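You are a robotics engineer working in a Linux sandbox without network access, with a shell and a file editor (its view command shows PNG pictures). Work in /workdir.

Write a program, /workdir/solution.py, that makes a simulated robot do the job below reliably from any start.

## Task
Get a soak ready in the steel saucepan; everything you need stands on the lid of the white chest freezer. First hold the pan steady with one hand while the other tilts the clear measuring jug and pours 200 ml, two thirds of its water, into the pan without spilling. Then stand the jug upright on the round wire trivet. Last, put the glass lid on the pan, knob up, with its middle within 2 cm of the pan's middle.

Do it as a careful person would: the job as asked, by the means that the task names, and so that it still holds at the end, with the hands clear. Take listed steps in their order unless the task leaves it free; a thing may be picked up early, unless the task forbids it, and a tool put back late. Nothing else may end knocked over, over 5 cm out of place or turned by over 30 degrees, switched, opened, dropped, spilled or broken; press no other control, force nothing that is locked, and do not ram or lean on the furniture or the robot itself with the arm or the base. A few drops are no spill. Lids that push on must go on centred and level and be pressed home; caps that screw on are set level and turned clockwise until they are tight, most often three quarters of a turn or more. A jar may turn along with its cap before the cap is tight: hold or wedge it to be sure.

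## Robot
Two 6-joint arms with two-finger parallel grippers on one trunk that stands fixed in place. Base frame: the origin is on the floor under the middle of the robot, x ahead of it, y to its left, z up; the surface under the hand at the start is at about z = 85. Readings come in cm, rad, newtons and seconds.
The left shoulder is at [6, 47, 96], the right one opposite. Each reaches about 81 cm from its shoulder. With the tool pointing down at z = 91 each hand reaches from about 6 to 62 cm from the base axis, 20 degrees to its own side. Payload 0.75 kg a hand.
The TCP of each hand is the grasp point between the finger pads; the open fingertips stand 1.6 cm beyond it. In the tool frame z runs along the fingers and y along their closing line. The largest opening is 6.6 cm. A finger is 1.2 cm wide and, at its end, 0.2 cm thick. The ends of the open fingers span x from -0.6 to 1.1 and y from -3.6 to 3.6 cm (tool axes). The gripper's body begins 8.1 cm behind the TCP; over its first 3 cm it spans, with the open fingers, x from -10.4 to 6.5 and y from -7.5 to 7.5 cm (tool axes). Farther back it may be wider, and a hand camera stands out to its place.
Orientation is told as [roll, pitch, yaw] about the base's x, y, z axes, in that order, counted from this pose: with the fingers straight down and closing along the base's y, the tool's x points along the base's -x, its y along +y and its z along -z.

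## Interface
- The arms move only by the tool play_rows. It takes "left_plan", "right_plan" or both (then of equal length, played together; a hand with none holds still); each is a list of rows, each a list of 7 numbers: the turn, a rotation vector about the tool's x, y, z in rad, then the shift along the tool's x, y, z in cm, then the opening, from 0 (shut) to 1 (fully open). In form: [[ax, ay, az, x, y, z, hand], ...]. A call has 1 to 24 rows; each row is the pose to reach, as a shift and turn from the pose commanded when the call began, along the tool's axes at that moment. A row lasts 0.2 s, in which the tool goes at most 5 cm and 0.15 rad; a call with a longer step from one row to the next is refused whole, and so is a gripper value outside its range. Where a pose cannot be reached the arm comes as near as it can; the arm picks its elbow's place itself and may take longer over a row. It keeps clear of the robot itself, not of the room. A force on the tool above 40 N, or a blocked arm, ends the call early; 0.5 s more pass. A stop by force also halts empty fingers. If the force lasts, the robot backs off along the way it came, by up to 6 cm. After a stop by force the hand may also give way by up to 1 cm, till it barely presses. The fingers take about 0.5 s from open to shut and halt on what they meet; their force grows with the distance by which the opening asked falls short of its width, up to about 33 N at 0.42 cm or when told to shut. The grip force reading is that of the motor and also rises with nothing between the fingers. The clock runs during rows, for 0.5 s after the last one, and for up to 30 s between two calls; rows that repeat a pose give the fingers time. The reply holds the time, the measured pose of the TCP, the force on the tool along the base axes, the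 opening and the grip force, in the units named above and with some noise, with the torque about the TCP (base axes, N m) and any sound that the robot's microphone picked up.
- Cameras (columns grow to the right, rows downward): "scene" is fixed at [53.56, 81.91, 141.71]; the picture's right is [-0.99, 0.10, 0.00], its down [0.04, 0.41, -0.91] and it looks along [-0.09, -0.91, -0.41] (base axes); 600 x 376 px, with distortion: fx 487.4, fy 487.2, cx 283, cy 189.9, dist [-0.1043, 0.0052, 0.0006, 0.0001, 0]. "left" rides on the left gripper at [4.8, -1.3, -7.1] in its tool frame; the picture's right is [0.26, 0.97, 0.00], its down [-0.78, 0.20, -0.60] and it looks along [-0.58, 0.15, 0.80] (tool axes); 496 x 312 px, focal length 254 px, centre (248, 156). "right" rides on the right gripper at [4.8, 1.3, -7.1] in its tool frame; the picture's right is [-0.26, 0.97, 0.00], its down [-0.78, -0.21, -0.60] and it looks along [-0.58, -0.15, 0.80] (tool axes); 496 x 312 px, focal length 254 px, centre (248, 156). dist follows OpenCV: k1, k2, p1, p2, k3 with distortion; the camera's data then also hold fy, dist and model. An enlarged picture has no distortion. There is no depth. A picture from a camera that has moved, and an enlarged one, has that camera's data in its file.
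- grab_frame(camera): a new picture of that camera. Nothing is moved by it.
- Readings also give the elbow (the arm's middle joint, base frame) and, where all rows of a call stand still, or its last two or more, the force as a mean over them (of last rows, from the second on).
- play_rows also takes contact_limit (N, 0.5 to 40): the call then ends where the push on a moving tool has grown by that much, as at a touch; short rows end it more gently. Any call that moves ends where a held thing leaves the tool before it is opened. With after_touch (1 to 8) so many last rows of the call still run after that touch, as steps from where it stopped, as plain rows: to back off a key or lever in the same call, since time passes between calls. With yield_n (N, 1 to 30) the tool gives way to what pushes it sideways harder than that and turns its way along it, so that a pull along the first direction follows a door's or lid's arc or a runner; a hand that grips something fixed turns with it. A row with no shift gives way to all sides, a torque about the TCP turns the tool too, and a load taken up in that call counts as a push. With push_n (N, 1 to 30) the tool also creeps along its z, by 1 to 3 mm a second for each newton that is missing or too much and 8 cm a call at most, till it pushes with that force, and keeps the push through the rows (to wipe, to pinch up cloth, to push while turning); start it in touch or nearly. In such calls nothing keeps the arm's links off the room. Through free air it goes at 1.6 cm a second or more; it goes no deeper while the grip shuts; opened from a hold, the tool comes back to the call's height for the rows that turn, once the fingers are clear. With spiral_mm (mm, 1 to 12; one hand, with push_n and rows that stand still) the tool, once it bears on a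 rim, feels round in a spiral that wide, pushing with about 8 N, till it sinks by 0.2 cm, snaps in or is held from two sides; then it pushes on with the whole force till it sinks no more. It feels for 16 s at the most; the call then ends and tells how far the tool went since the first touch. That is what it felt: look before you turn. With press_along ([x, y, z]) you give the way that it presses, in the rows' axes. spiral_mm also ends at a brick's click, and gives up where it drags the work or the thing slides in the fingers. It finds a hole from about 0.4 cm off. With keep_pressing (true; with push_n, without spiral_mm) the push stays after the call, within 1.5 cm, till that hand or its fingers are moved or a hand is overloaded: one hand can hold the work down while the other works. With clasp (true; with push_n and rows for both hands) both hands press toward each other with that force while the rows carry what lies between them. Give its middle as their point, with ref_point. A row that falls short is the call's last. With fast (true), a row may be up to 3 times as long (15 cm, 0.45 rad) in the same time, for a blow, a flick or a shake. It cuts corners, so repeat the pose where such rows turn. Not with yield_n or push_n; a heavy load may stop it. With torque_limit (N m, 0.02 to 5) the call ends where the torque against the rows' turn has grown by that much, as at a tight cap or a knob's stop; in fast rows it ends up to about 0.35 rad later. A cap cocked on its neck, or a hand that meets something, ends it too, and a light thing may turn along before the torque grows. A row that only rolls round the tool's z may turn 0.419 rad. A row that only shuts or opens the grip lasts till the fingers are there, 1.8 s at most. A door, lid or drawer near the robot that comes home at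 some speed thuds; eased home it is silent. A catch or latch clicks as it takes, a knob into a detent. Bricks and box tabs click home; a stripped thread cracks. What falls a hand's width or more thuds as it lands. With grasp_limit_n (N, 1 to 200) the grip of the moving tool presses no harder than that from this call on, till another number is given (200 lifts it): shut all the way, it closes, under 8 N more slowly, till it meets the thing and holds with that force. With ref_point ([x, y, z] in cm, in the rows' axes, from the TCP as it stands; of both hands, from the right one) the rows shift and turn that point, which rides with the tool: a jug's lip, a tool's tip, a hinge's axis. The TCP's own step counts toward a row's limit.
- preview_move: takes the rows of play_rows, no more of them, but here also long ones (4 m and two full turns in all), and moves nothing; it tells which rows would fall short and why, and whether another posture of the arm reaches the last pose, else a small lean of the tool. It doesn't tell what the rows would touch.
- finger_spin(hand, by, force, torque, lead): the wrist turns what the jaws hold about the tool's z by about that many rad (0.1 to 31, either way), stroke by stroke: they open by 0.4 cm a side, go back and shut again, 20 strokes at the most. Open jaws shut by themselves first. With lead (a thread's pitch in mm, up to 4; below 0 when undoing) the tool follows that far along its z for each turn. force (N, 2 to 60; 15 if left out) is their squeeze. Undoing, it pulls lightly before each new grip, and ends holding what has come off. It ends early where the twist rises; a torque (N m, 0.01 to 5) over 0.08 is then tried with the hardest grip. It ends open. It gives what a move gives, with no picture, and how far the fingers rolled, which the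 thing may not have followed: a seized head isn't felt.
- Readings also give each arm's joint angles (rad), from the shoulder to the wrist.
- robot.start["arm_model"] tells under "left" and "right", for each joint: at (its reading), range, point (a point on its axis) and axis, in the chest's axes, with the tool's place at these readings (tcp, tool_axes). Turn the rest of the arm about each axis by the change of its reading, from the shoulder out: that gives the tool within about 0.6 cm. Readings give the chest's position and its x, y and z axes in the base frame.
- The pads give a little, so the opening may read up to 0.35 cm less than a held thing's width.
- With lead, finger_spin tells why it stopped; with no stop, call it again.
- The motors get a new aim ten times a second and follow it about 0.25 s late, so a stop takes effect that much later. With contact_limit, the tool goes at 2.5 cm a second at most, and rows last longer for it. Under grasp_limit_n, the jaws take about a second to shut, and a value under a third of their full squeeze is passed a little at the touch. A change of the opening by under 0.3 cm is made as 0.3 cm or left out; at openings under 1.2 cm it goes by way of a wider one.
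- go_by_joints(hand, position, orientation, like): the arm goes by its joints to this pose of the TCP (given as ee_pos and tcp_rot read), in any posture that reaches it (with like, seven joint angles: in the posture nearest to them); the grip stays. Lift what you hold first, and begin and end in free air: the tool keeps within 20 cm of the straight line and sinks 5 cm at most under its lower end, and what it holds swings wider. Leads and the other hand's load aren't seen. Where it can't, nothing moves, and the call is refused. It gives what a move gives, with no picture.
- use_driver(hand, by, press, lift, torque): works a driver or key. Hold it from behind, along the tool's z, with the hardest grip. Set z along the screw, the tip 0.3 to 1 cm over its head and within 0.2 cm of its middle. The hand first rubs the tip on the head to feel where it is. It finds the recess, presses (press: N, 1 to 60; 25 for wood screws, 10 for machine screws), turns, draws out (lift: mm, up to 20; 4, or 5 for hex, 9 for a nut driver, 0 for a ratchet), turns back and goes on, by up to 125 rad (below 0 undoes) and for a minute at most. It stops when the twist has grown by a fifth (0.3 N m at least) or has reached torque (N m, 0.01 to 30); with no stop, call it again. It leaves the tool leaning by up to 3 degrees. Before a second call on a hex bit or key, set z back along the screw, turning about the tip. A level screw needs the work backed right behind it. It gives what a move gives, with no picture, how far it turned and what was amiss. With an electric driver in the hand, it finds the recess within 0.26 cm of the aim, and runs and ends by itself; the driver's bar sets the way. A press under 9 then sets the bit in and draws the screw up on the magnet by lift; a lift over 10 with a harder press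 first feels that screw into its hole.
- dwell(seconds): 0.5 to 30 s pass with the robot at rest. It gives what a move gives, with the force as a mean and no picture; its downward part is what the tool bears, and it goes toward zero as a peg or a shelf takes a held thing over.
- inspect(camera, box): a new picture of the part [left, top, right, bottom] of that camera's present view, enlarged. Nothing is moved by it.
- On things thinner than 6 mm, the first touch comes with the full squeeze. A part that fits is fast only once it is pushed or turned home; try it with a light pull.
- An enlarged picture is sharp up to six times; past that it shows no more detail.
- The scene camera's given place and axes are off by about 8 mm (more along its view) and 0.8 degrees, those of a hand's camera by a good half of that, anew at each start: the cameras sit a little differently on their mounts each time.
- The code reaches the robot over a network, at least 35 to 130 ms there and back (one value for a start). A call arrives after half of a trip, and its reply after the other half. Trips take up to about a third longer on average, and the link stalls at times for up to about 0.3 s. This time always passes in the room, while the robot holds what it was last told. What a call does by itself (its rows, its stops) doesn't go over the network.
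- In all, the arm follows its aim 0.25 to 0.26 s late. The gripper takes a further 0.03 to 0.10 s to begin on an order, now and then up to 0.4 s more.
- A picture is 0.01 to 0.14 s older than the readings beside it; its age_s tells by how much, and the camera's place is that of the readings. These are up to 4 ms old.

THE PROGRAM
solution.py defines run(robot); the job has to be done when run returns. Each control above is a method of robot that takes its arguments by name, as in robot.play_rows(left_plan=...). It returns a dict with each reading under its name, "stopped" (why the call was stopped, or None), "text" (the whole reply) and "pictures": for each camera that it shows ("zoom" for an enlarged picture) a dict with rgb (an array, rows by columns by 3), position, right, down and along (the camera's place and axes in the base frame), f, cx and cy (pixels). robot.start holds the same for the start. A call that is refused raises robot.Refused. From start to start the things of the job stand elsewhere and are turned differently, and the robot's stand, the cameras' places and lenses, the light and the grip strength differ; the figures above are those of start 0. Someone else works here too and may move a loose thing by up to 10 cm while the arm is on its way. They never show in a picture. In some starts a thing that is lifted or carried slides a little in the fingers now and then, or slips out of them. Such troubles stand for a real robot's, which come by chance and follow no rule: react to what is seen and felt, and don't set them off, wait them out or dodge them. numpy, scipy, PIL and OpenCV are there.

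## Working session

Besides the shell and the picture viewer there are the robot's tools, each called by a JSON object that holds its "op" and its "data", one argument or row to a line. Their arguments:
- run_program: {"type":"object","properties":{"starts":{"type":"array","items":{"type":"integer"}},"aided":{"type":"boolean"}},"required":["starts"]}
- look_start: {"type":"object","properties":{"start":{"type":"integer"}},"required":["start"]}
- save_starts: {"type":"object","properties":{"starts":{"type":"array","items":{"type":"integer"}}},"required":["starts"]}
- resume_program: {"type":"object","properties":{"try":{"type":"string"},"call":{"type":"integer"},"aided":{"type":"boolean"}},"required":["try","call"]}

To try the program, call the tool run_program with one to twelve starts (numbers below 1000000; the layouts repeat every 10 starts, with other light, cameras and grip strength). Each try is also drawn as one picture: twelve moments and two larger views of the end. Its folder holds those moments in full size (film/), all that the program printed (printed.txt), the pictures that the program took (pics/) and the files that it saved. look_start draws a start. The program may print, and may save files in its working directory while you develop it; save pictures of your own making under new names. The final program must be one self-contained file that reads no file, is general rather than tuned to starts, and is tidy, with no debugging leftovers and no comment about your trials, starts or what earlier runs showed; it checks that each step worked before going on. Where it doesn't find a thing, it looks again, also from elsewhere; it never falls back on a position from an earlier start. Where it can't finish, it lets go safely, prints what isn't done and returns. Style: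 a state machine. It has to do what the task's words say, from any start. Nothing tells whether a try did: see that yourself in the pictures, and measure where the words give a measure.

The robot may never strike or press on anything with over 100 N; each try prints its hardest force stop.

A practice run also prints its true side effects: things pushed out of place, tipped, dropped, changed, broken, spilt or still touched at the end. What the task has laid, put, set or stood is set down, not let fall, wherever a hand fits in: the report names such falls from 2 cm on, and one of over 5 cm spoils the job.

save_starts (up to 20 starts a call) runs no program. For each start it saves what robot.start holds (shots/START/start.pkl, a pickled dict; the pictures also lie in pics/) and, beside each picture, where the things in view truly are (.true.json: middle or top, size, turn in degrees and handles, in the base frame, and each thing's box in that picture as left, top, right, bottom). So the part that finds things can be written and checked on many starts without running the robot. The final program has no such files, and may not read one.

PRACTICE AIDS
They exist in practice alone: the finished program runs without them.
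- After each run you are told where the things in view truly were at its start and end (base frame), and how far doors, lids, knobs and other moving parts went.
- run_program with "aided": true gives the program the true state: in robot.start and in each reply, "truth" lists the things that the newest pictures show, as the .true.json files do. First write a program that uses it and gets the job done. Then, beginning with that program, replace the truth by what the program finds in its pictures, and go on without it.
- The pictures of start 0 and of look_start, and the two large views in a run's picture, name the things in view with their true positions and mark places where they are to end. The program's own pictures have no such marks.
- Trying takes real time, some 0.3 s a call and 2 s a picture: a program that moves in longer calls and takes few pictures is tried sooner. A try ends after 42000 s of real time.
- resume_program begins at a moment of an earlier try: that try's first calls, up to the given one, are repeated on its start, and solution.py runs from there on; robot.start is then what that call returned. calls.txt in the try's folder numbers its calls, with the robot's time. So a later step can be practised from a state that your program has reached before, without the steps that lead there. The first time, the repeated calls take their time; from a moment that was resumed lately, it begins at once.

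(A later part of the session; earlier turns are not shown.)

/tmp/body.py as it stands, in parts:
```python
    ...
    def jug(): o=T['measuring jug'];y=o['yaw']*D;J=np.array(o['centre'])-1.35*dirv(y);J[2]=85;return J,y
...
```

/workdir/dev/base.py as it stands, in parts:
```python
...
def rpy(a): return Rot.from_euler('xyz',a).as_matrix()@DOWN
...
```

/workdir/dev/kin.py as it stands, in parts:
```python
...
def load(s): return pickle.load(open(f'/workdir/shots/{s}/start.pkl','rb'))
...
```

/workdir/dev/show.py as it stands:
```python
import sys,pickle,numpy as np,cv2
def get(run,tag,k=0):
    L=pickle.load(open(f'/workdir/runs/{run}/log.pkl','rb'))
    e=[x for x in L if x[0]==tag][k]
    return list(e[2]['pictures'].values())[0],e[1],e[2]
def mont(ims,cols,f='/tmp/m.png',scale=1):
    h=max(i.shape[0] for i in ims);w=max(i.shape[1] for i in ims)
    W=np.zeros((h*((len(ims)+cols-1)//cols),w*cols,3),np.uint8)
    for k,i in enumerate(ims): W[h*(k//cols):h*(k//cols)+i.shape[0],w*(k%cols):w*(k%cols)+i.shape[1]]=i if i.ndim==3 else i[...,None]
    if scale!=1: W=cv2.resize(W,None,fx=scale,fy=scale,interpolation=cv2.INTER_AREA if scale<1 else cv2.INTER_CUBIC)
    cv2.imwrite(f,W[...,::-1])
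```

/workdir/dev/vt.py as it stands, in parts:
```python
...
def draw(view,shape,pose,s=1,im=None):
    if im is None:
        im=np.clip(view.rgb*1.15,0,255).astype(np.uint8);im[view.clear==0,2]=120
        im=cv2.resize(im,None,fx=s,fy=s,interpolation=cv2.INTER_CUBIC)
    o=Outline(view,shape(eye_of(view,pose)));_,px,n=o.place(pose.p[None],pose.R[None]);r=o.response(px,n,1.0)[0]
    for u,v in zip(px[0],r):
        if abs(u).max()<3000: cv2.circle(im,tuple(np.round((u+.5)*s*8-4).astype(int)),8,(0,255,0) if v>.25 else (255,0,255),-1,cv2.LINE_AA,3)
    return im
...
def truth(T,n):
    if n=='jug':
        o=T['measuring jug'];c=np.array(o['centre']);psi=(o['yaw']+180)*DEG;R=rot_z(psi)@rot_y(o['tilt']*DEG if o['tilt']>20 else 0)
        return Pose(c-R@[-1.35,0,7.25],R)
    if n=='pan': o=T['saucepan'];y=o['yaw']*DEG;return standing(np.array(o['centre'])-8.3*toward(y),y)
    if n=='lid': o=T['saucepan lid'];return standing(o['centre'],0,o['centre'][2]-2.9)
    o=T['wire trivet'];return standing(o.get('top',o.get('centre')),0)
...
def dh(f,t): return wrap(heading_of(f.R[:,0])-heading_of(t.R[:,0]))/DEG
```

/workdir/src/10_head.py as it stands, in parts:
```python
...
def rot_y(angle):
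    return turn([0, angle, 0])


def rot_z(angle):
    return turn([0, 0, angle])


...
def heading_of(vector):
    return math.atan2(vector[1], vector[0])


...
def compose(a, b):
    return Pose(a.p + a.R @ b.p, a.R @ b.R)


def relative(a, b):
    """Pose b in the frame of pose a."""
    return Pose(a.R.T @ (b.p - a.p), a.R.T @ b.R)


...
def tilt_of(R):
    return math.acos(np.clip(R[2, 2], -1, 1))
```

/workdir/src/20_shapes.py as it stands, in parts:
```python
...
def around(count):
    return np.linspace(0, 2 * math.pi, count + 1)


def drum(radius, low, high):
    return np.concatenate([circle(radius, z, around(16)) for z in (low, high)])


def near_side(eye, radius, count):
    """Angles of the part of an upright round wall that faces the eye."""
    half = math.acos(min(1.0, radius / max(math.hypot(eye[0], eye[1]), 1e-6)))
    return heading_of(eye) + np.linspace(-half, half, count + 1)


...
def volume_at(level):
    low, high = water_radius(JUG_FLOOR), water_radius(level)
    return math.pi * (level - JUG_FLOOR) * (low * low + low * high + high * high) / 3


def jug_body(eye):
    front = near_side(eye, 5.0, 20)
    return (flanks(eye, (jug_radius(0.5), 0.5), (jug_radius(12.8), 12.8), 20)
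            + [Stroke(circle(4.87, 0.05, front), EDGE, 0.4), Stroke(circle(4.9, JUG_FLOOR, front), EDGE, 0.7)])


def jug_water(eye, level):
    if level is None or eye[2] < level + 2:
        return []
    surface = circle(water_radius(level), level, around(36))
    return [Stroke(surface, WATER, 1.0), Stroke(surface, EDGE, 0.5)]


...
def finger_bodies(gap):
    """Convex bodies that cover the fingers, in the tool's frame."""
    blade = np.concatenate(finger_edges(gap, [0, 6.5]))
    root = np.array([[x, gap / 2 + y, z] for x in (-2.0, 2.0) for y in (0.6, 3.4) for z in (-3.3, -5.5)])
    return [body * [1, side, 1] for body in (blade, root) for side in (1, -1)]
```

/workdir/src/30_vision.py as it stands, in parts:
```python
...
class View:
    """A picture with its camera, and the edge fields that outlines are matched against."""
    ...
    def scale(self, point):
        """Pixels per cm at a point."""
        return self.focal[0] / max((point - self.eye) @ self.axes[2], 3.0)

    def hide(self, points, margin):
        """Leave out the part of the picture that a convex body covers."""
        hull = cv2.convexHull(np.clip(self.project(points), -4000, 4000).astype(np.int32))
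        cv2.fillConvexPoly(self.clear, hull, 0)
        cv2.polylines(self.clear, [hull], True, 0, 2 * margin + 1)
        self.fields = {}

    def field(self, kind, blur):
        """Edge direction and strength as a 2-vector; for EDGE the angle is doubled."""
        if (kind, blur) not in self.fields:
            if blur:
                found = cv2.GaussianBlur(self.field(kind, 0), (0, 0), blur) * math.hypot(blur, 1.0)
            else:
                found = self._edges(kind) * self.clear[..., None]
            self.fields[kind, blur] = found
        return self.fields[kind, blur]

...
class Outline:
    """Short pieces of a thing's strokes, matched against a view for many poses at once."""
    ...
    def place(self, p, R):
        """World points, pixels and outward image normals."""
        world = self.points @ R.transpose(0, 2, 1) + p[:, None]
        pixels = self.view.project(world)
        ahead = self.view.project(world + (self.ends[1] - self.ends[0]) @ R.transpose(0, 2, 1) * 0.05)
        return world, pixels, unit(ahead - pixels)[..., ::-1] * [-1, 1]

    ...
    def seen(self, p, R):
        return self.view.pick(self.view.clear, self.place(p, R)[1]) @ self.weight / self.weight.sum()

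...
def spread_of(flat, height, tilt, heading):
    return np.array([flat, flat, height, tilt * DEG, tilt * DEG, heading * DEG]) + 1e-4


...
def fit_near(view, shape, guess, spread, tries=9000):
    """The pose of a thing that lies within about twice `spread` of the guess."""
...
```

View /tmp/m.png

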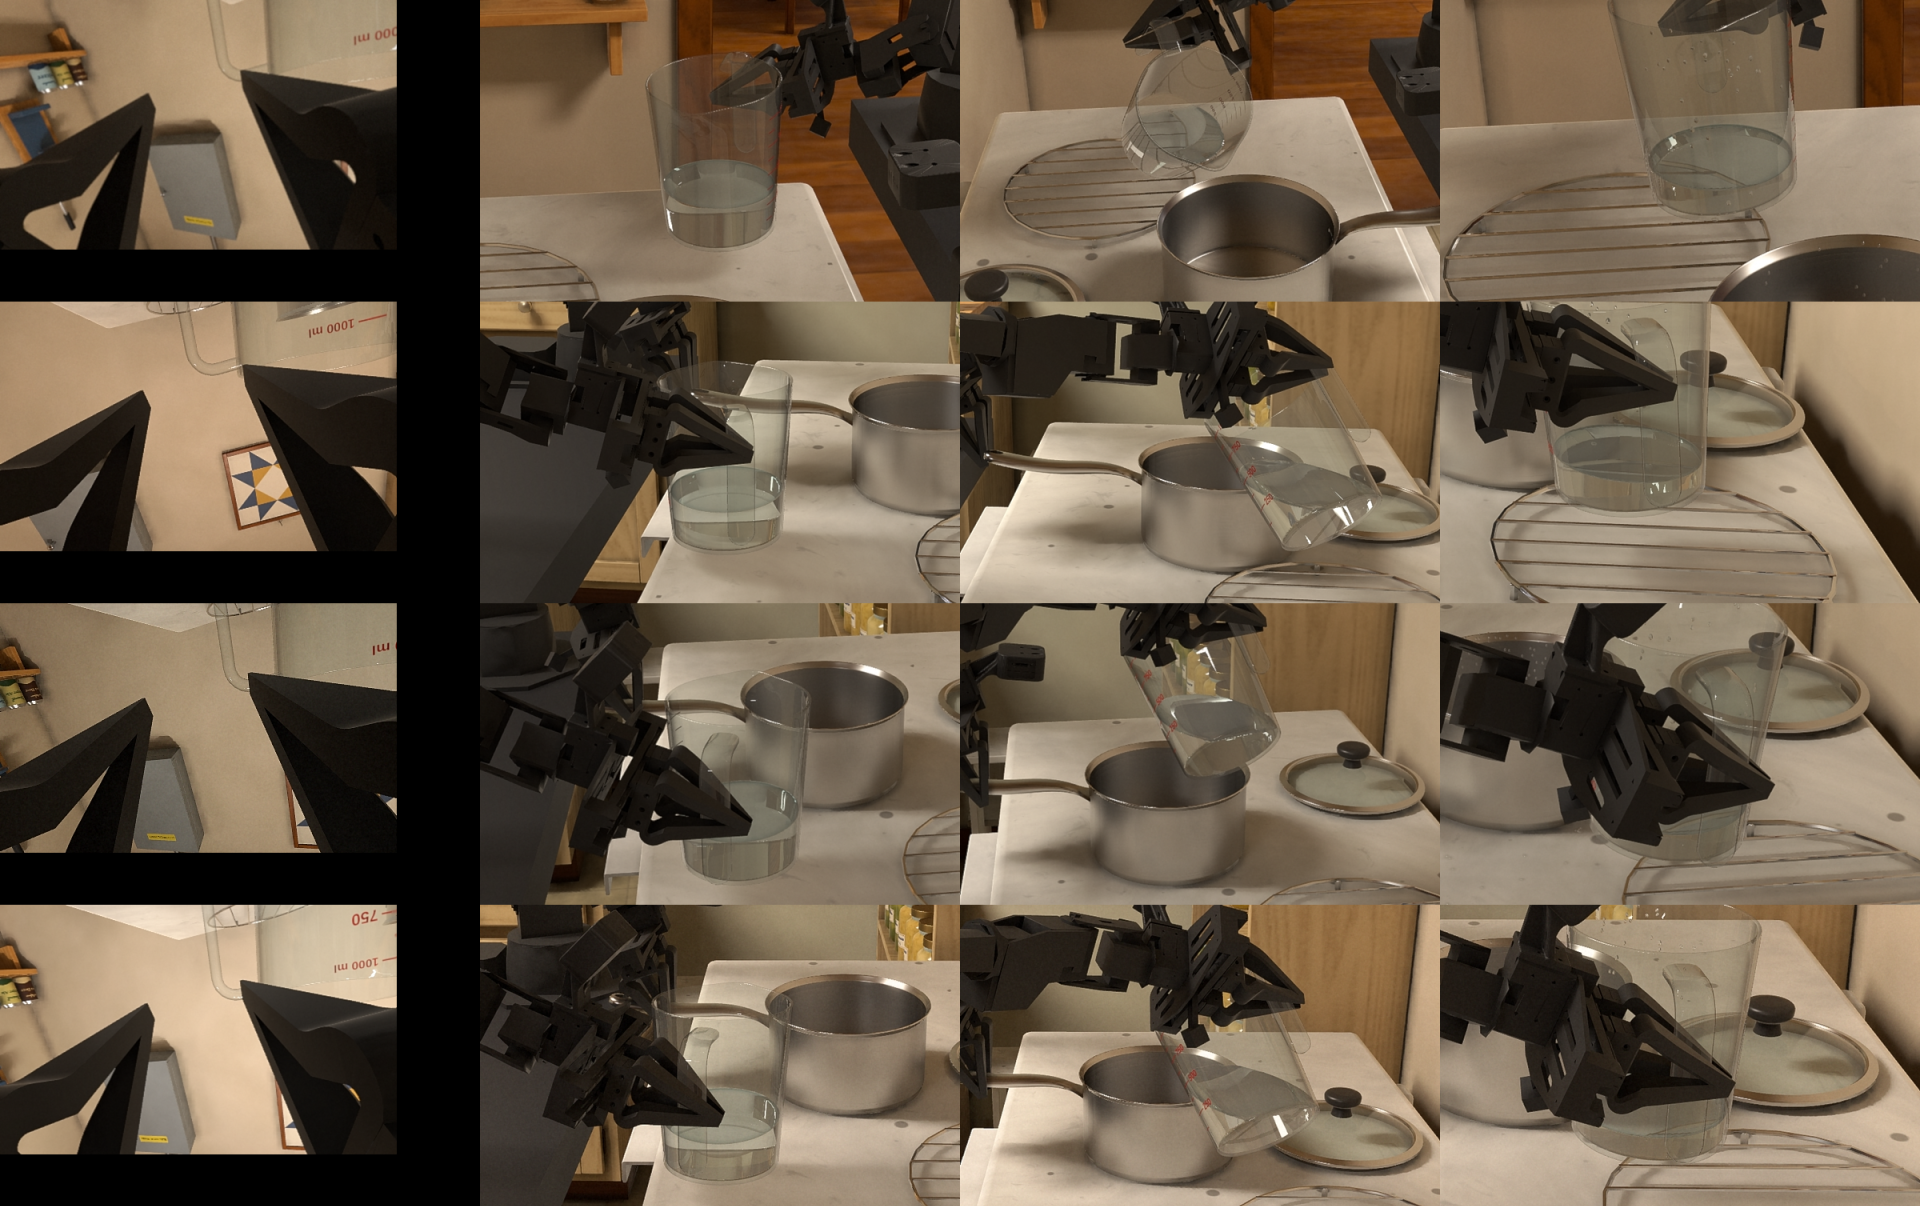

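```bash
cd /workdir; cat > src/25_kinematics.py <<'E'
# ---------------------------------------------------------------- the arms' geometry

SHOULDER = {"left": np.array([6.0, 47.0, 96.0]), "right": np.array([6.0, -47.0, 96.0])}
JOINT_SIGN = {"left": np.array([-1, 1, 1, -1, 1, -1]), "right": np.ones(6)}
JOINT_RANGE = np.array([[-3.05, 3.05], [-1.81, 1.22], [0.04, 3.1], [-3.05, 3.05], [-1.83, 2.19], [-3.05, 3.05]])
ELBOW, FOREARM, HAND = np.array([5.95, 0.0, 30.0]), 30.0, 19.97
EASY_REACH = 56.5
FINGERS_DOWN = np.diag([-1.0, 1.0, -1.0])
LENS = {"left": np.array([4.8, -1.3, -7.1]), "right": np.array([4.8, 1.3, -7.1])}


def pointing(heading, dip):
    """Tool axes with the fingers along a heading, dipping below the level, the camera underneath."""
    return rot_z(heading) @ rot_y(math.pi / 2 + dip)


def bearing(side, place):
    return heading_of(place - SHOULDER[side])


def wrist_of(tool):
    return tool.p - HAND * tool.R[:, 2]


def stretch(side, tool):
    return np.linalg.norm(wrist_of(tool) - SHOULDER[side])


def postures(side, tool):
    """The sets of joint angles that reach a pose."""
    wrist, upper = wrist_of(tool) - SHOULDER[side], np.linalg.norm(ELBOW)
    cosine = (wrist @ wrist - upper ** 2 - FOREARM ** 2) / (2 * upper * FOREARM)
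    if abs(cosine) > 1:
        return []
    waist, bend, crank = heading_of(wrist), math.acos(cosine), math.atan2(ELBOW[0], ELBOW[2])
    shoulder = (math.atan2(math.hypot(wrist[0], wrist[1]), wrist[2]) - crank
                - math.atan2(FOREARM * math.sin(bend), upper + FOREARM * cosine))
    M = (rot_z(waist) @ rot_y(shoulder + bend + crank)).T @ tool.R
    found = [JOINT_SIGN[side] * [waist, shoulder, bend + crank, math.atan2(s * M[1, 2], s * M[0, 2]),
                                 s * math.acos(np.clip(M[2, 2], -1, 1)), math.atan2(s * M[2, 1], -s * M[2, 0])]
             for s in (1, -1)]
    return [q for q in found if leeway(q) > 0]


def leeway(joints):
    """How far the joints stay from their stops, in rad."""
    return min(np.min(joints - JOINT_RANGE[:, 0]), np.min(JOINT_RANGE[:, 1] - joints))


def follow(side, path, joints):
    """The joint angles along a path of poses, or None where the arm cannot follow it smoothly."""
    found = []
    for tool in path:
        options = postures(side, tool)
        if not options:
            return None
        joints = min(options, key=lambda q: np.abs(q - joints).sum())
        if found and np.abs(joints - found[-1]).max() > 1.2:
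            return None
        found.append(joints)
    return np.array(found)


def block(x, y, z):
    return np.array([[a, b, c] for a in x for b in y for c in z], float)


def arm_bodies(side, tool, gap):
    """Convex bodies that cover the hand and the arm."""
    hand = finger_bodies(gap) + [block((-3, 3), (-7, 7), (-7.5, -11)), block((-3.5, 3.5), (-3.5, 3.5), (-6, -20)),
                                 block((3, 6.5), (-2, 2), (-6.5, -9.5)), block((-3, -13), (-2.5, 2.5), (-8, -12))]
    bodies = [tool.p + body @ tool.R.T for body in hand]
    for joints in postures(side, tool)[:1]:
        waist, shoulder = (joints * JOINT_SIGN[side])[:2]
        chain = [wrist_of(tool), SHOULDER[side] + rot_z(waist) @ rot_y(shoulder) @ ELBOW, SHOULDER[side]]
        ball = 4.5 * np.concatenate([np.eye(3), -np.eye(3)])
        bodies += [np.concatenate([a + ball, b + ball]) for a, b in zip(chain, chain[1:])]
    return bodies


E
python - <<'E'
s=open('/workdir/src/30_vision.py').read()
s=s.replace('''    def field(self''','''    def hide_before(self, place, bodies):
        """Leave out those bodies that are nearer to the camera than a place."""
        for body in bodies:
            if (body.mean(0) - place) @ self.axes[2] < 0:
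                self.hide(body, round(0.7 * self.scale(place)))

    def field(self''',1)
s+='''def water_level(view, pose):
    """The height of the water on the axis of a jug that is about upright, and how clearly it shows."""
    levels = np.arange(0.6, 6.0, 0.02)
    scores = []
    for level in levels:
        outline = Outline(view, jug_water(UP * 100, level))
        p, R = (pose.p + level * (pose.R[:, 2] - UP))[None], np.eye(3)[None]
        scores.append(outline.scores(p, R, 1.5)[0] / max(outline.seen(p, R)[0], 0.5))
    best = int(np.argmax(scores))
    return levels[best], scores[best]


'''
open('/workdir/src/30_vision.py','w').write(s)
E
cat > /tmp/a.py <<'E'
exec(open('/workdir/dev/vt.py').read())
ims=[];ims2=[]
grip=Pose(np.array([-9.4,0,9.5]),pointing(-np.pi/2,20*DEG))
for run in ['006_start0','006_start1','006_start2','006_start4']:
    L=pickle.load(open(f'/workdir/runs/{run}/log.pkl','rb'));T={}
    for e in L:
        T.update({o['name']:o for o in e[2]['truth']})
        if 'zoom' not in e[2]['pictures'] or str(e[0]) not in('start','lift','48','50','up','over','free'): continue
        v=View(e[2]['pictures']['zoom']);tool=Pose(np.array(e[1]['right_ee_pos']),base.rpy(e[1]['right_tcp_rot']))
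        t=truth(T,'jug');g=compose(tool,relative(grip,Pose(np.zeros(3),np.eye(3)))) if e[0] not in('free','start') else t
        v.hide_before(g.p+7*g.R[:,2],arm_bodies('right',tool,1)+[truth(T,'pan').p+drum(9,0,9.3)])
        f=fit_near(v,jug,g,spread_of(1.5,1.5,4,4) if g is not t else spread_of(1.5,1.5,.7,2));o=''
        if str(e[0]) in('48','50'):
            P=fit_near(v,pan,truth(T,'pan'),spread_of(1.5,1.5,.7,2));o=f'lip-pan {f.p+f.R@LIP-P.p} true {t.p+t.R@LIP-truth(T,"pan").p} {P.score:.2f} pan tilt {tilt_of(P.R)/DEG:.1f}'
            ims.append(draw(v,jug,f))
        else:
            lv,sc=water_level(v,f);o=f'level {lv:.2f} {volume_at(lv):.0f} ml {sc:.2f}'
            if e[0] in('up','over','free'): ims2.append(draw(v,lambda e:jug(e,lv),f))
        print(run,e[0],f'{f.score:.2f}/{f.seen:.2f} tilt {tilt_of(f.R)/DEG:.1f} true',T['measuring jug']['tilt'],'dh',round(dh(f,t)),o)
mont(ims,4,scale=.8);mont(ims2,4,'/tmp/m2.png',scale=.8)
E
time python /tmp/a.py
```

```text
006_start0 start 0.53/0.93 tilt 0.2 true 0 dh 0 level 4.26 303 ml 0.70
006_start0 lift 0.55/1.00 tilt 4.2 true 4 dh 0 level 4.18 296 ml 0.72
006_start0 48 0.45/1.00 tilt 47.3 true 48 dh -1 lip-pan [ 1.75 -2.68 14.49] true [ 1.17 -4.26 14.24] 0.64 pan tilt 0.2
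006_start0 50 0.56/0.75 tilt 49.9 true 51 dh -1 lip-pan [ 2.22 -1.93 13.28] true [ 1.65 -2.87 13.86] 0.55 pan tilt 0.5
006_start0 up 0.55/0.68 tilt 4.7 true 4 dh 1 level 2.28 145 ml 0.68
006_start0 over 0.57/0.92 tilt 5.5 true 5 dh 0 level 2.24 142 ml 0.75
006_start0 free 0.55/0.94 tilt 0.2 true 0 dh 0 level 2.20 139 ml 0.79
006_start0 free 0.50/0.28 tilt 0.3 true 0 dh 0 level 2.18 137 ml 0.64
006_start1 start 0.55/0.80 tilt 0.6 true 0 dh 0 level 4.36 311 ml 0.54
006_start1 lift 0.52/0.76 tilt 3.3 true 3 dh 0 level 4.28 304 ml 0.60
006_start1 48 0.39/0.49 tilt 46.0 true 50 dh 0 lip-pan [ 3.29 -0.55 14.59] true [ 3.94 -2.69 15.45] 0.64 pan tilt 0.4
006_start1 50 0.49/0.39 tilt 46.6 true 50 dh 0 lip-pan [ 0.41 -2.02 13.48] true [ 1.76 -2.58 12.95] 0.67 pan tilt 0.2
006_start1 up 0.61/0.44 tilt 7.4 true 7 dh 0 level 2.34 150 ml 0.28
006_start1 over 0.45/0.49 tilt 7.9 true 7 dh 1 level 2.30 147 ml 0.61
006_start1 free 0.51/0.76 tilt 0.4 true 0 dh 0 level 2.42 156 ml 0.70
006_start1 free 0.47/0.30 tilt 0.1 true 0 dh 0 level 2.82 187 ml 0.61
006_start2 start 0.58/0.94 tilt 0.6 true 0 dh -1 level 4.20 298 ml 0.76
006_start2 lift 0.54/0.78 tilt 3.0 true 3 dh -1 level 4.24 301 ml 0.71
006_start2 48 0.53/0.42 tilt 44.0 true 48 dh -1 lip-pan [-2.64  4.72 19.96] true [-2.87  2.88 19.54] 0.62 pan tilt 0.4
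006_start2 50 0.53/0.48 tilt 50.1 true 51 dh -1 lip-pan [-0.91  5.73 18.7 ] true [-1.55  3.67 19.16] 0.59 pan tilt 0.2
006_start2 up 0.50/0.54 tilt 2.7 true 3 dh 0 level 2.34 150 ml 0.30
006_start2 over 0.50/0.59 tilt 3.2 true 4 dh -1 level 2.26 144 ml 0.36
006_start2 free 0.58/0.88 tilt 0.5 true 0 dh -1 level 2.26 144 ml 0.64
006_start2 free 0.61/0.37 tilt 0.3 true 0 dh -1 level 2.28 145 ml 0.59
006_start4 start 0.67/0.94 tilt 0.9 true 0 dh -1 level 4.22 299 ml 0.65
006_start4 lift 0.46/0.72 tilt 7.5 true 7 dh 1 level 4.28 304 ml 0.63
006_start4 48 0.48/0.39 tilt 43.0 true 48 dh 0 lip-pan [ 1.85 -1.54 15.13] true [ 1.77 -3.83 14.84] 0.53 pan tilt 0.5
006_start4 50 0.48/0.39 tilt 43.5 true 50 dh -1 lip-pan [ 1.91 -1.23 14.78] true [ 1.86 -3.39 14.15] 0.52 pan tilt 0.5
006_start4 up 0.63/0.52 tilt 1.1 true 1 dh 0 level 2.06 128 ml 0.52
006_start4 over 0.57/0.55 tilt 3.5 true 4 dh -1 level 1.98 122 ml 0.42
006_start4 free 0.55/0.84 tilt 0.3 true 0 dh 0 level 1.96 121 ml 0.74
006_start4 free 0.71/0.35 tilt 0.4 true 0 dh -1 level 2.00 124 ml 0.60
real	0m11.888s
user	0m11.349s
sys	0m0.711s
```

View /tmp/m.png

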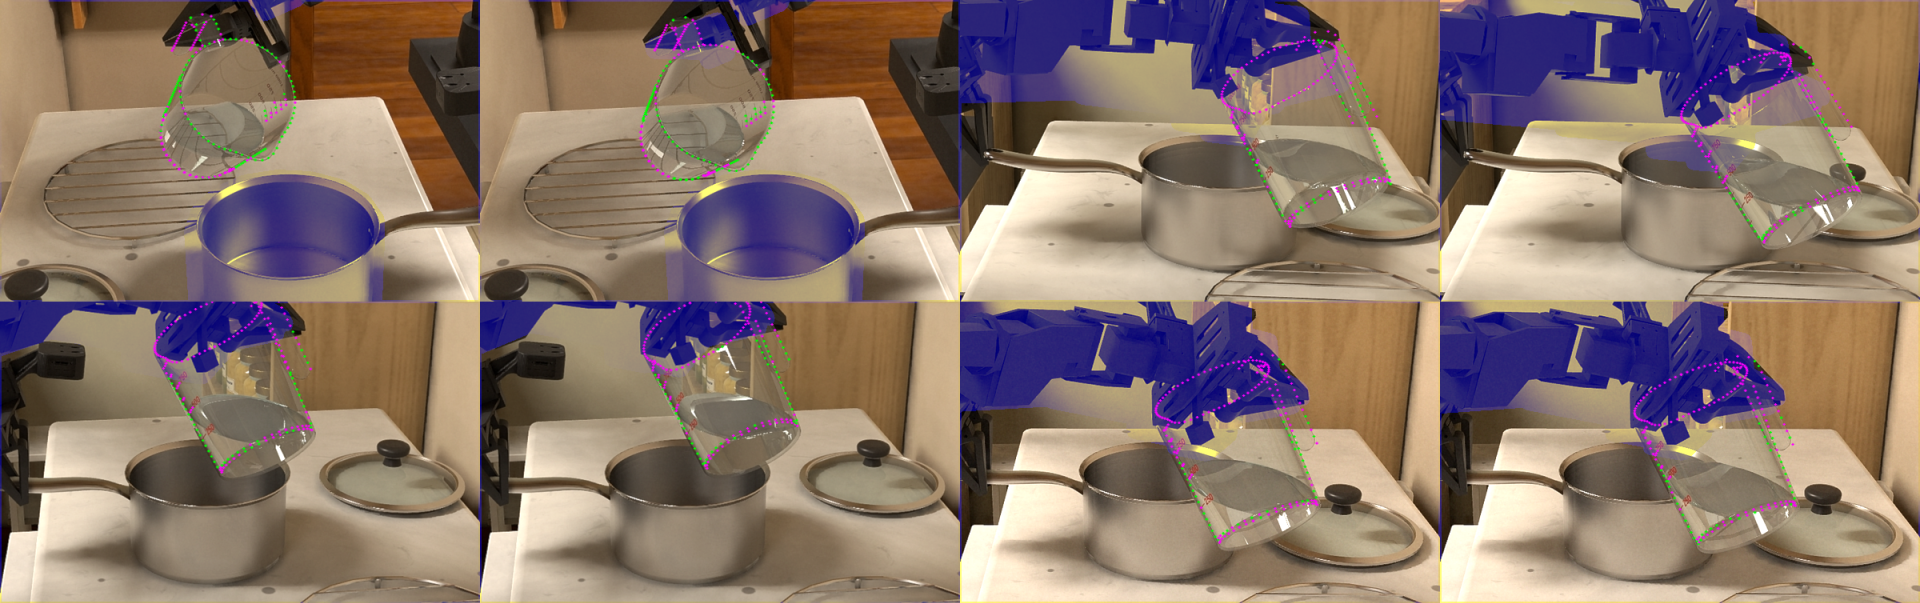

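View /tmp/m2.png

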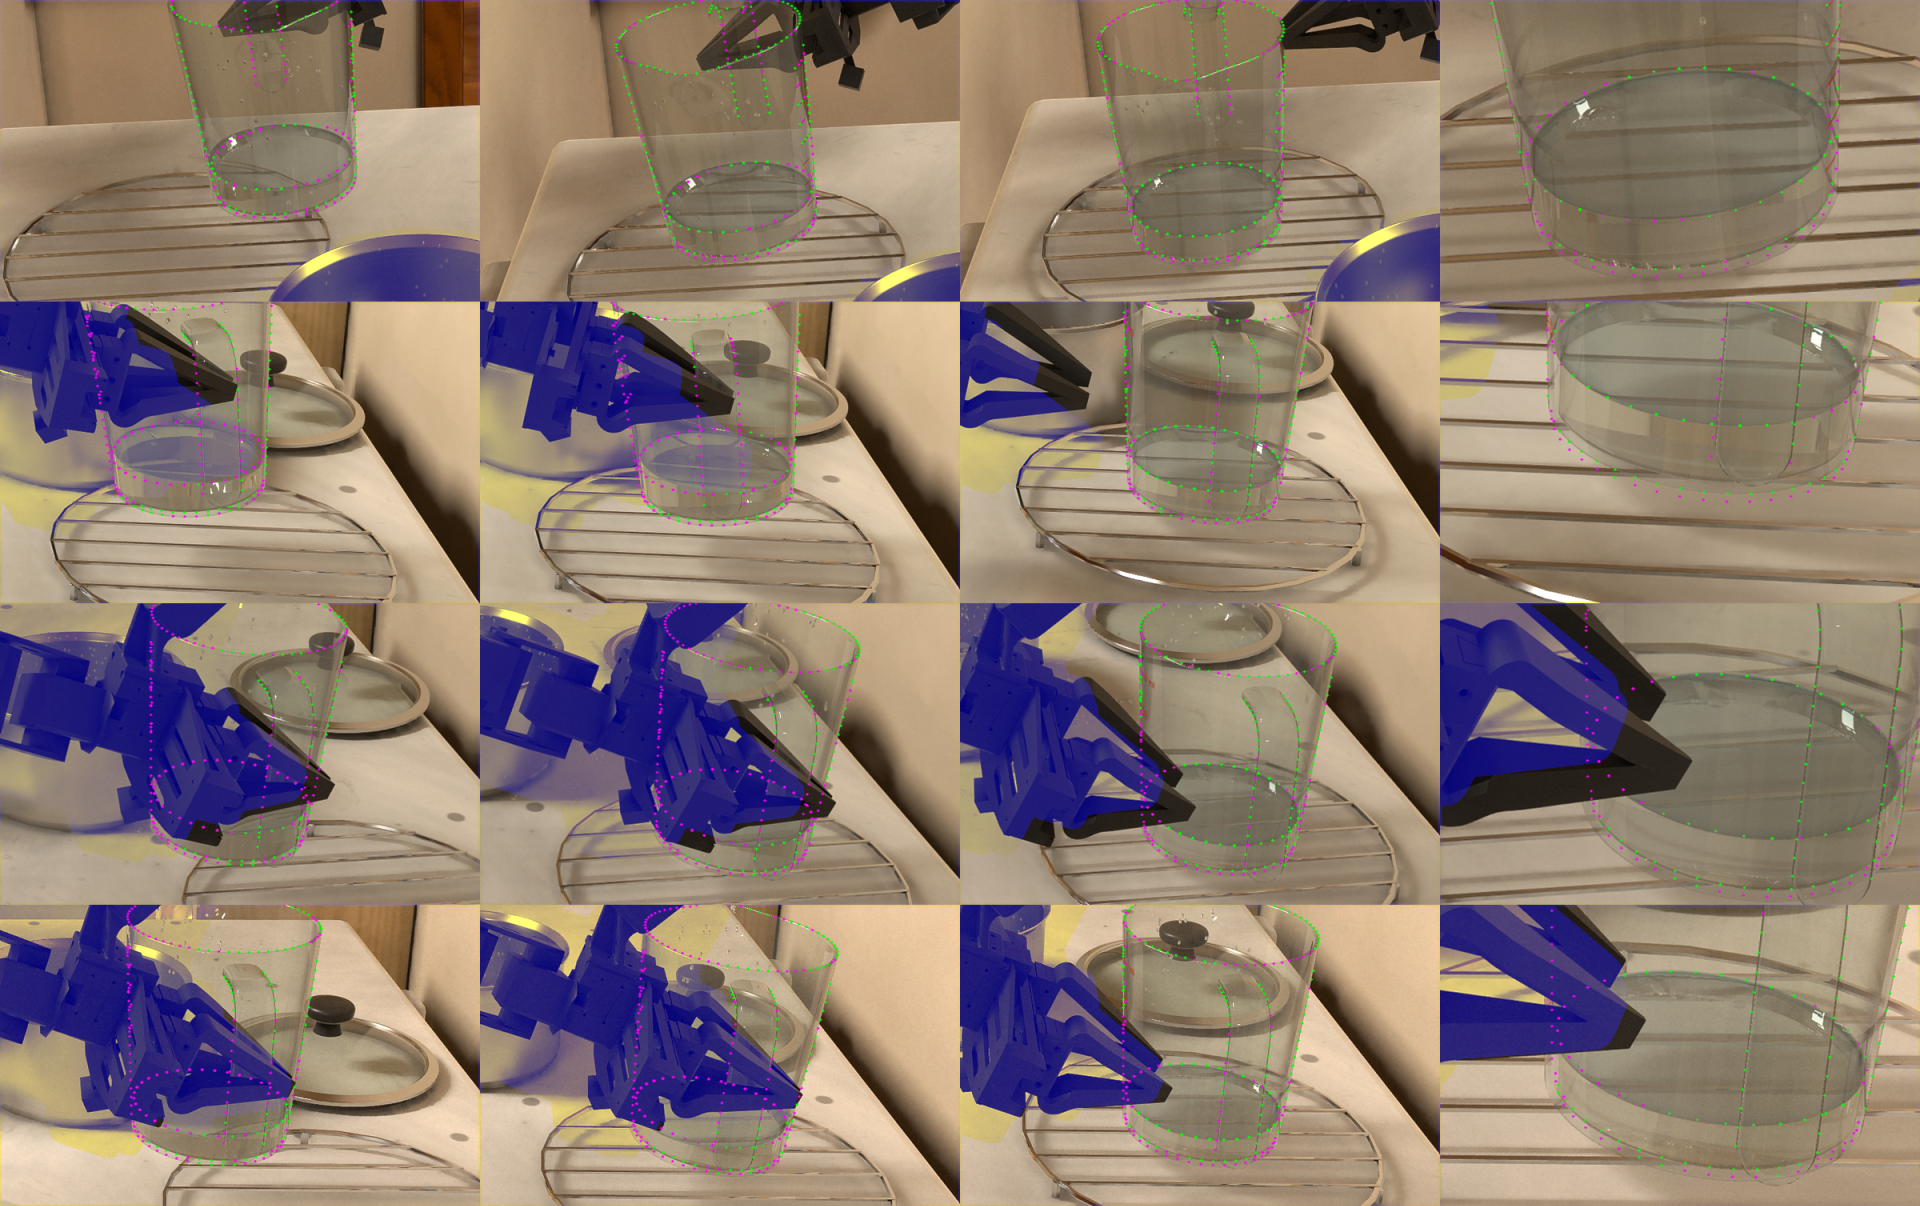

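```bash
cd /workdir; python - <<'E'
s=open('/workdir/src/20_shapes.py').read()
s=s.replace("    front = near_side(eye, 5.0, 20)\n","    front = near_side(eye, 5.0, 20) if eye[2] > 0 else around(40)\n")
open('/workdir/src/20_shapes.py','w').write(s)
s=open('/workdir/src/30_vision.py').read()
s=s.replace('''    def field(self''','''    def hide_arms(self):
        """Leave out what is as black as the arms."""
        bright = cv2.GaussianBlur(self.rgb.max(-1), (0, 0), 1.0)
        black = (bright < 0.36 * np.percentile(bright, 90)).astype(np.uint8)
        self.clear[cv2.dilate(cv2.morphologyEx(black, cv2.MORPH_CLOSE, np.ones((9, 9))), np.ones((7, 7))) > 0] = 0
        self.fields = {}

    def field(self''',1)
open('/workdir/src/30_vision.py','w').write(s)
s=open('/tmp/a.py').read()
s=s.replace("arm_bodies('right',tool,1)+[truth(T,'pan').p+drum(9,0,9.3)])","[truth(T,'pan').p+drum(9,0,9.3)]);v.hide_arms()")
s=s.replace("P=fit_near(v,pan","P=fit_near(View(e[2]['pictures']['zoom']),pan").replace("f=fit_near(v,jug,g,spread_of(1.5,1.5,4,4) if g is not t else spread_of(1.5,1.5,.7,2));o=''","f=fit_near(v,jug,g,spread_of(1.5,1.5,4,4) if g is not t else spread_of(1.5,1.5,.7,2));o=''")
s=s.replace("('start','lift','48','50','up','over','free')","('48','50','top','back','up','over')").replace("in('48','50'):","in('48','50','top','back'):")
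open('/tmp/a.py','w').write(s)
E
time python /tmp/a.py
```

```text
006_start0 48 0.42/0.79 tilt 46.8 true 48 dh 2 lip-pan [ 1.71 -4.44 13.65] true [ 1.17 -4.26 14.24] 0.79 pan tilt 0.1
006_start0 50 0.49/0.75 tilt 50.0 true 51 dh 0 lip-pan [ 2.44 -1.69 14.07] true [ 1.65 -2.87 13.86] 0.78 pan tilt 0.1
006_start0 top 0.62/0.72 tilt 72.4 true 72 dh 5 lip-pan [ 1.84 -2.22 10.71] true [ 1.22 -2.62 10.89] 0.73 pan tilt 0.2
006_start0 back 0.48/0.70 tilt 50.2 true 49 dh 2 lip-pan [ 2.77 -2.74 12.49] true [ 2.05 -3.   12.85] 0.77 pan tilt 0.4
006_start0 up 0.56/0.60 tilt 4.2 true 4 dh 1 level 2.34 150 ml 0.71
006_start0 over 0.57/0.74 tilt 5.6 true 5 dh 0 level 2.24 142 ml 0.75
006_start1 48 0.44/0.71 tilt 49.9 true 50 dh -1 lip-pan [ 3.04 -1.63 14.86] true [ 3.94 -2.69 15.45] 0.64 pan tilt 0.4
006_start1 50 0.39/0.70 tilt 49.1 true 50 dh -1 lip-pan [ 1.03 -1.53 12.41] true [ 1.76 -2.58 12.95] 0.69 pan tilt 0.4
006_start1 top 0.42/0.77 tilt 71.4 true 72 dh -2 lip-pan [ 0.2 -2.1 14.2] true [ 1.35 -2.4  14.49] 0.67 pan tilt 0.5
006_start1 back 0.34/0.69 tilt 46.4 true 49 dh -1 lip-pan [-0.   -2.58 14.39] true [ 0.61 -2.74 14.55] 0.72 pan tilt 0.6
006_start1 up 0.59/0.49 tilt 7.3 true 7 dh -1 level 2.30 147 ml 0.66
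006_start1 over 0.38/0.58 tilt 7.9 true 7 dh 0 level 2.26 144 ml 0.69
006_start2 48 0.51/0.51 tilt 47.6 true 48 dh -1 lip-pan [-2.17  4.65 19.  ] true [-2.87  2.88 19.54] 0.62 pan tilt 0.4
006_start2 50 0.47/0.58 tilt 50.3 true 51 dh -1 lip-pan [-0.92  5.33 18.68] true [-1.55  3.67 19.16] 0.59 pan tilt 0.2
006_start2 top 0.41/0.62 tilt 70.9 true 72 dh -2 lip-pan [-1.29  5.38 11.99] true [-2.08  3.62 12.39] 0.50 pan tilt 0.4
006_start2 back 0.41/0.56 tilt 47.8 true 49 dh -1 lip-pan [-0.99  7.09 16.7 ] true [-2.09  3.75 17.85] 0.54 pan tilt 0.3
006_start2 up 0.53/0.52 tilt 2.7 true 3 dh 0 level 2.30 147 ml 0.34
006_start2 over 0.58/0.54 tilt 3.1 true 4 dh -1 level 2.26 144 ml 0.34
006_start4 48 0.42/0.50 tilt 46.3 true 48 dh 0 lip-pan [ 2.33 -1.18 14.05] true [ 1.77 -3.83 14.84] 0.54 pan tilt 0.5
006_start4 50 0.41/0.49 tilt 47.5 true 50 dh -1 lip-pan [ 2.34 -1.   13.42] true [ 1.86 -3.39 14.15] 0.53 pan tilt 0.6
006_start4 top 0.25/0.68 tilt 71.5 true 75 dh -25 lip-pan [ 3.09 -1.43 11.97] true [ 1.91 -3.28 11.3 ] 0.58 pan tilt 0.5
006_start4 back 0.38/0.51 tilt 47.1 true 49 dh -1 lip-pan [ 3.16 -0.62 11.67] true [ 2.08 -3.25 12.65] 0.57 pan tilt 0.4
006_start4 up 0.61/0.56 tilt 1.0 true 1 dh 0 level 2.06 128 ml 0.52
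006_start4 over 0.57/0.60 tilt 3.5 true 4 dh -1 level 2.02 125 ml 0.47
real	0m11.944s
user	0m11.333s
sys	0m0.602s
```

View /tmp/m.png

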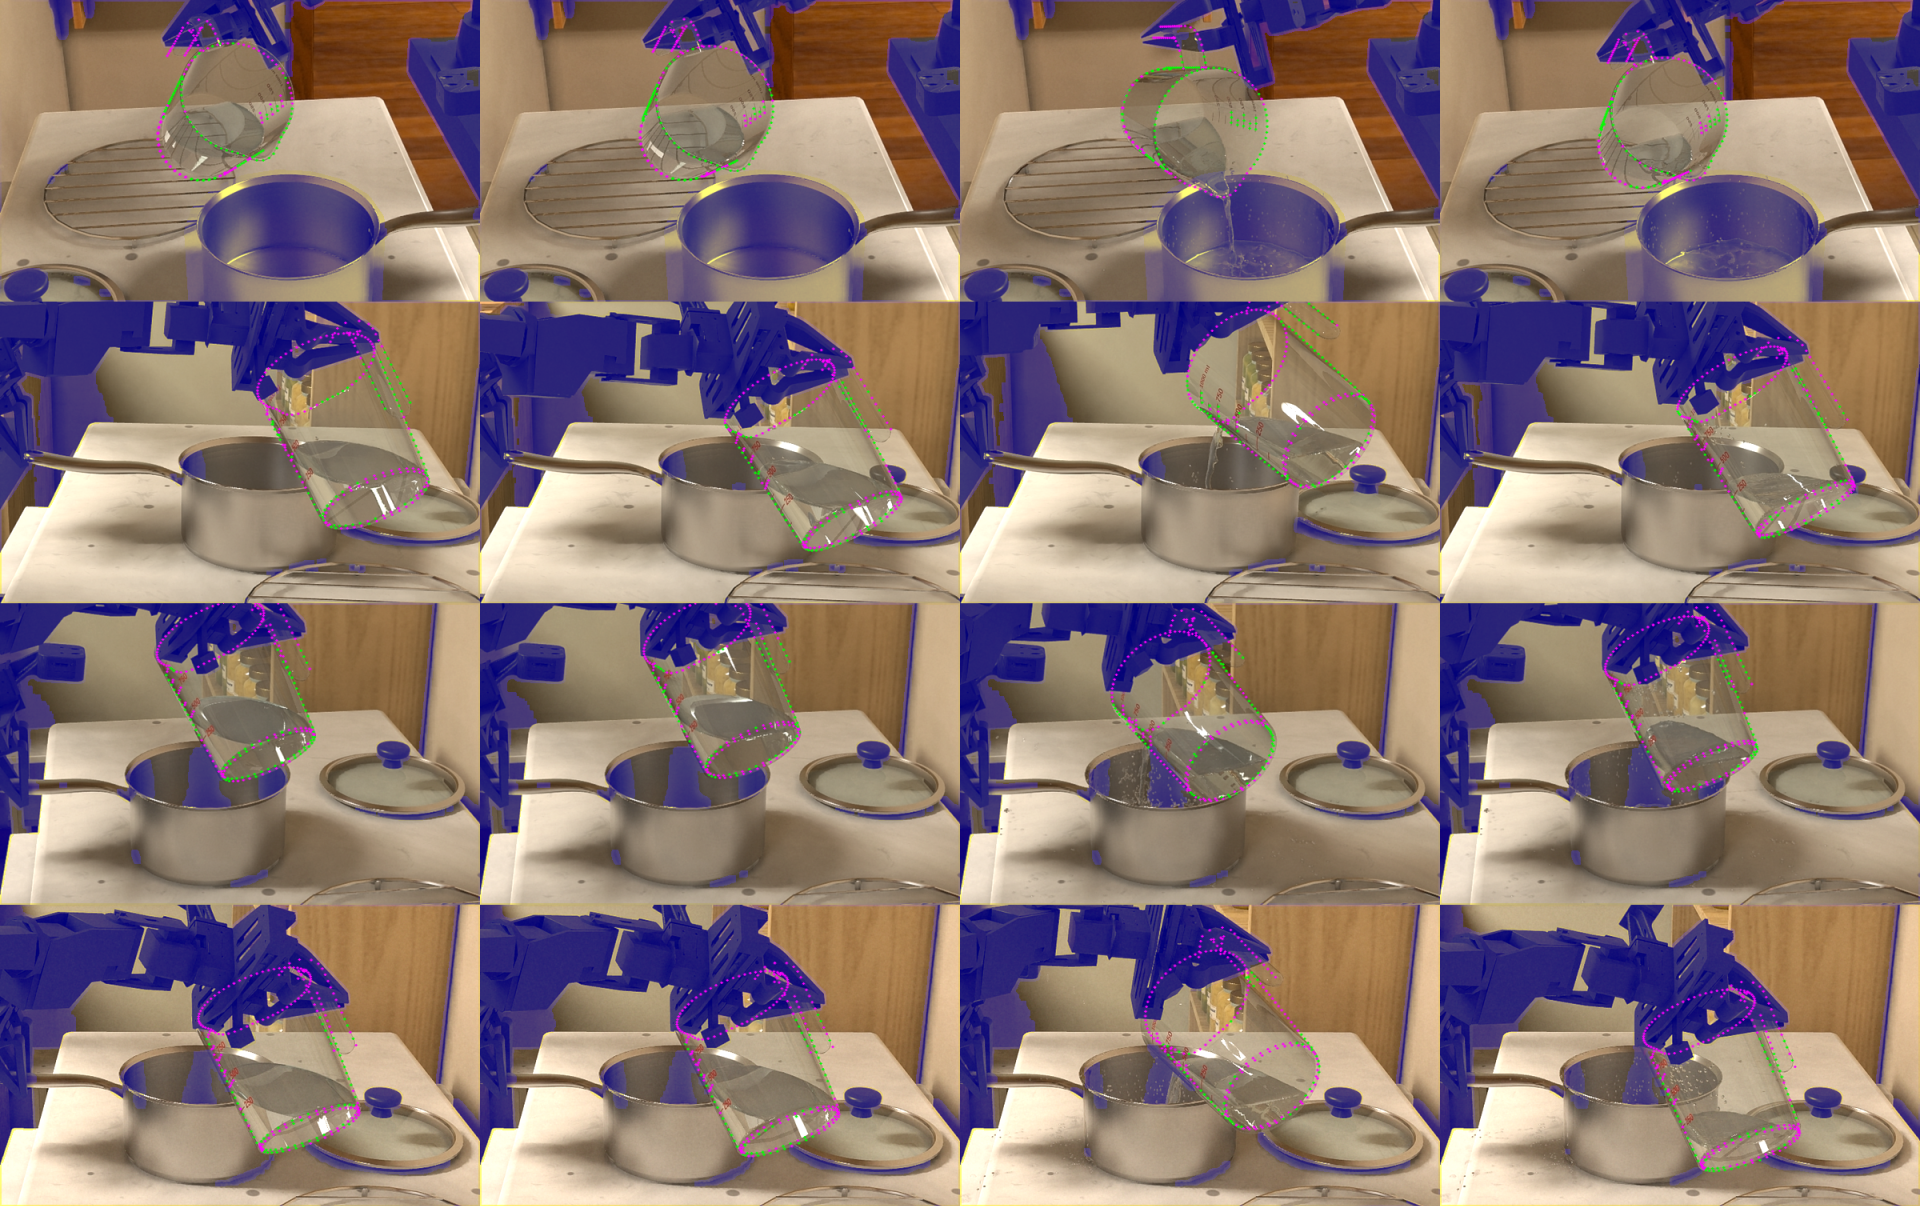

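```bash
cd /workdir; ls runs/006_start0; for s in 0 1 2 4; do python - <<E
import pickle
L=pickle.load(open('/workdir/runs/006_start$s/log.pkl','rb'))
c={str(e[0]):e[1]['clock'] for e in L};print($s,c['50'],c['top'],c['back'])
for l in open('/workdir/runs/006_start$s/calls.txt'):
    import re
    m=re.findall(r'[\d.]+',l)
    try:
        if c['50']-.3<float(m[1])<c['back']+.3: print('   ',l.strip()[:150])
    except: pass
E
done; head -5 runs/006_start0/calls.txt | cut -c1-200
```

```text
calls.txt
film
film.png
log.pkl
pics
printed.txt
solution.py
0 45.1 48.5 50.0
    36 45.1 s play_rows
    37 45.2 s inspect
    38 48.5 s play_rows
    39 48.6 s inspect
    40 50.0 s play_rows
    41 50.2 s inspect
1 46.9 51.1 52.5
    40 46.9 s play_rows
    41 47.0 s inspect
    42 51.1 s play_rows
    43 51.2 s inspect
    44 52.5 s play_rows
    45 52.6 s inspect
2 49.5 53.1 55.0
    40 49.5 s play_rows
    41 49.7 s inspect
    42 53.1 s play_rows
    43 53.3 s inspect
    44 55.0 s play_rows
    45 55.1 s inspect
4 41.2 43.2 44.6
    36 41.2 s play_rows
    37 41.2 s inspect
    38 43.2 s play_rows
    39 43.3 s inspect
    40 44.6 s play_rows
    41 44.7 s inspect
1 0.1 s inspect
2 1.6 s go_by_joints
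3 3.3 s play_rows
4 4.9 s play_rows
5 5.7 s play_rows
```

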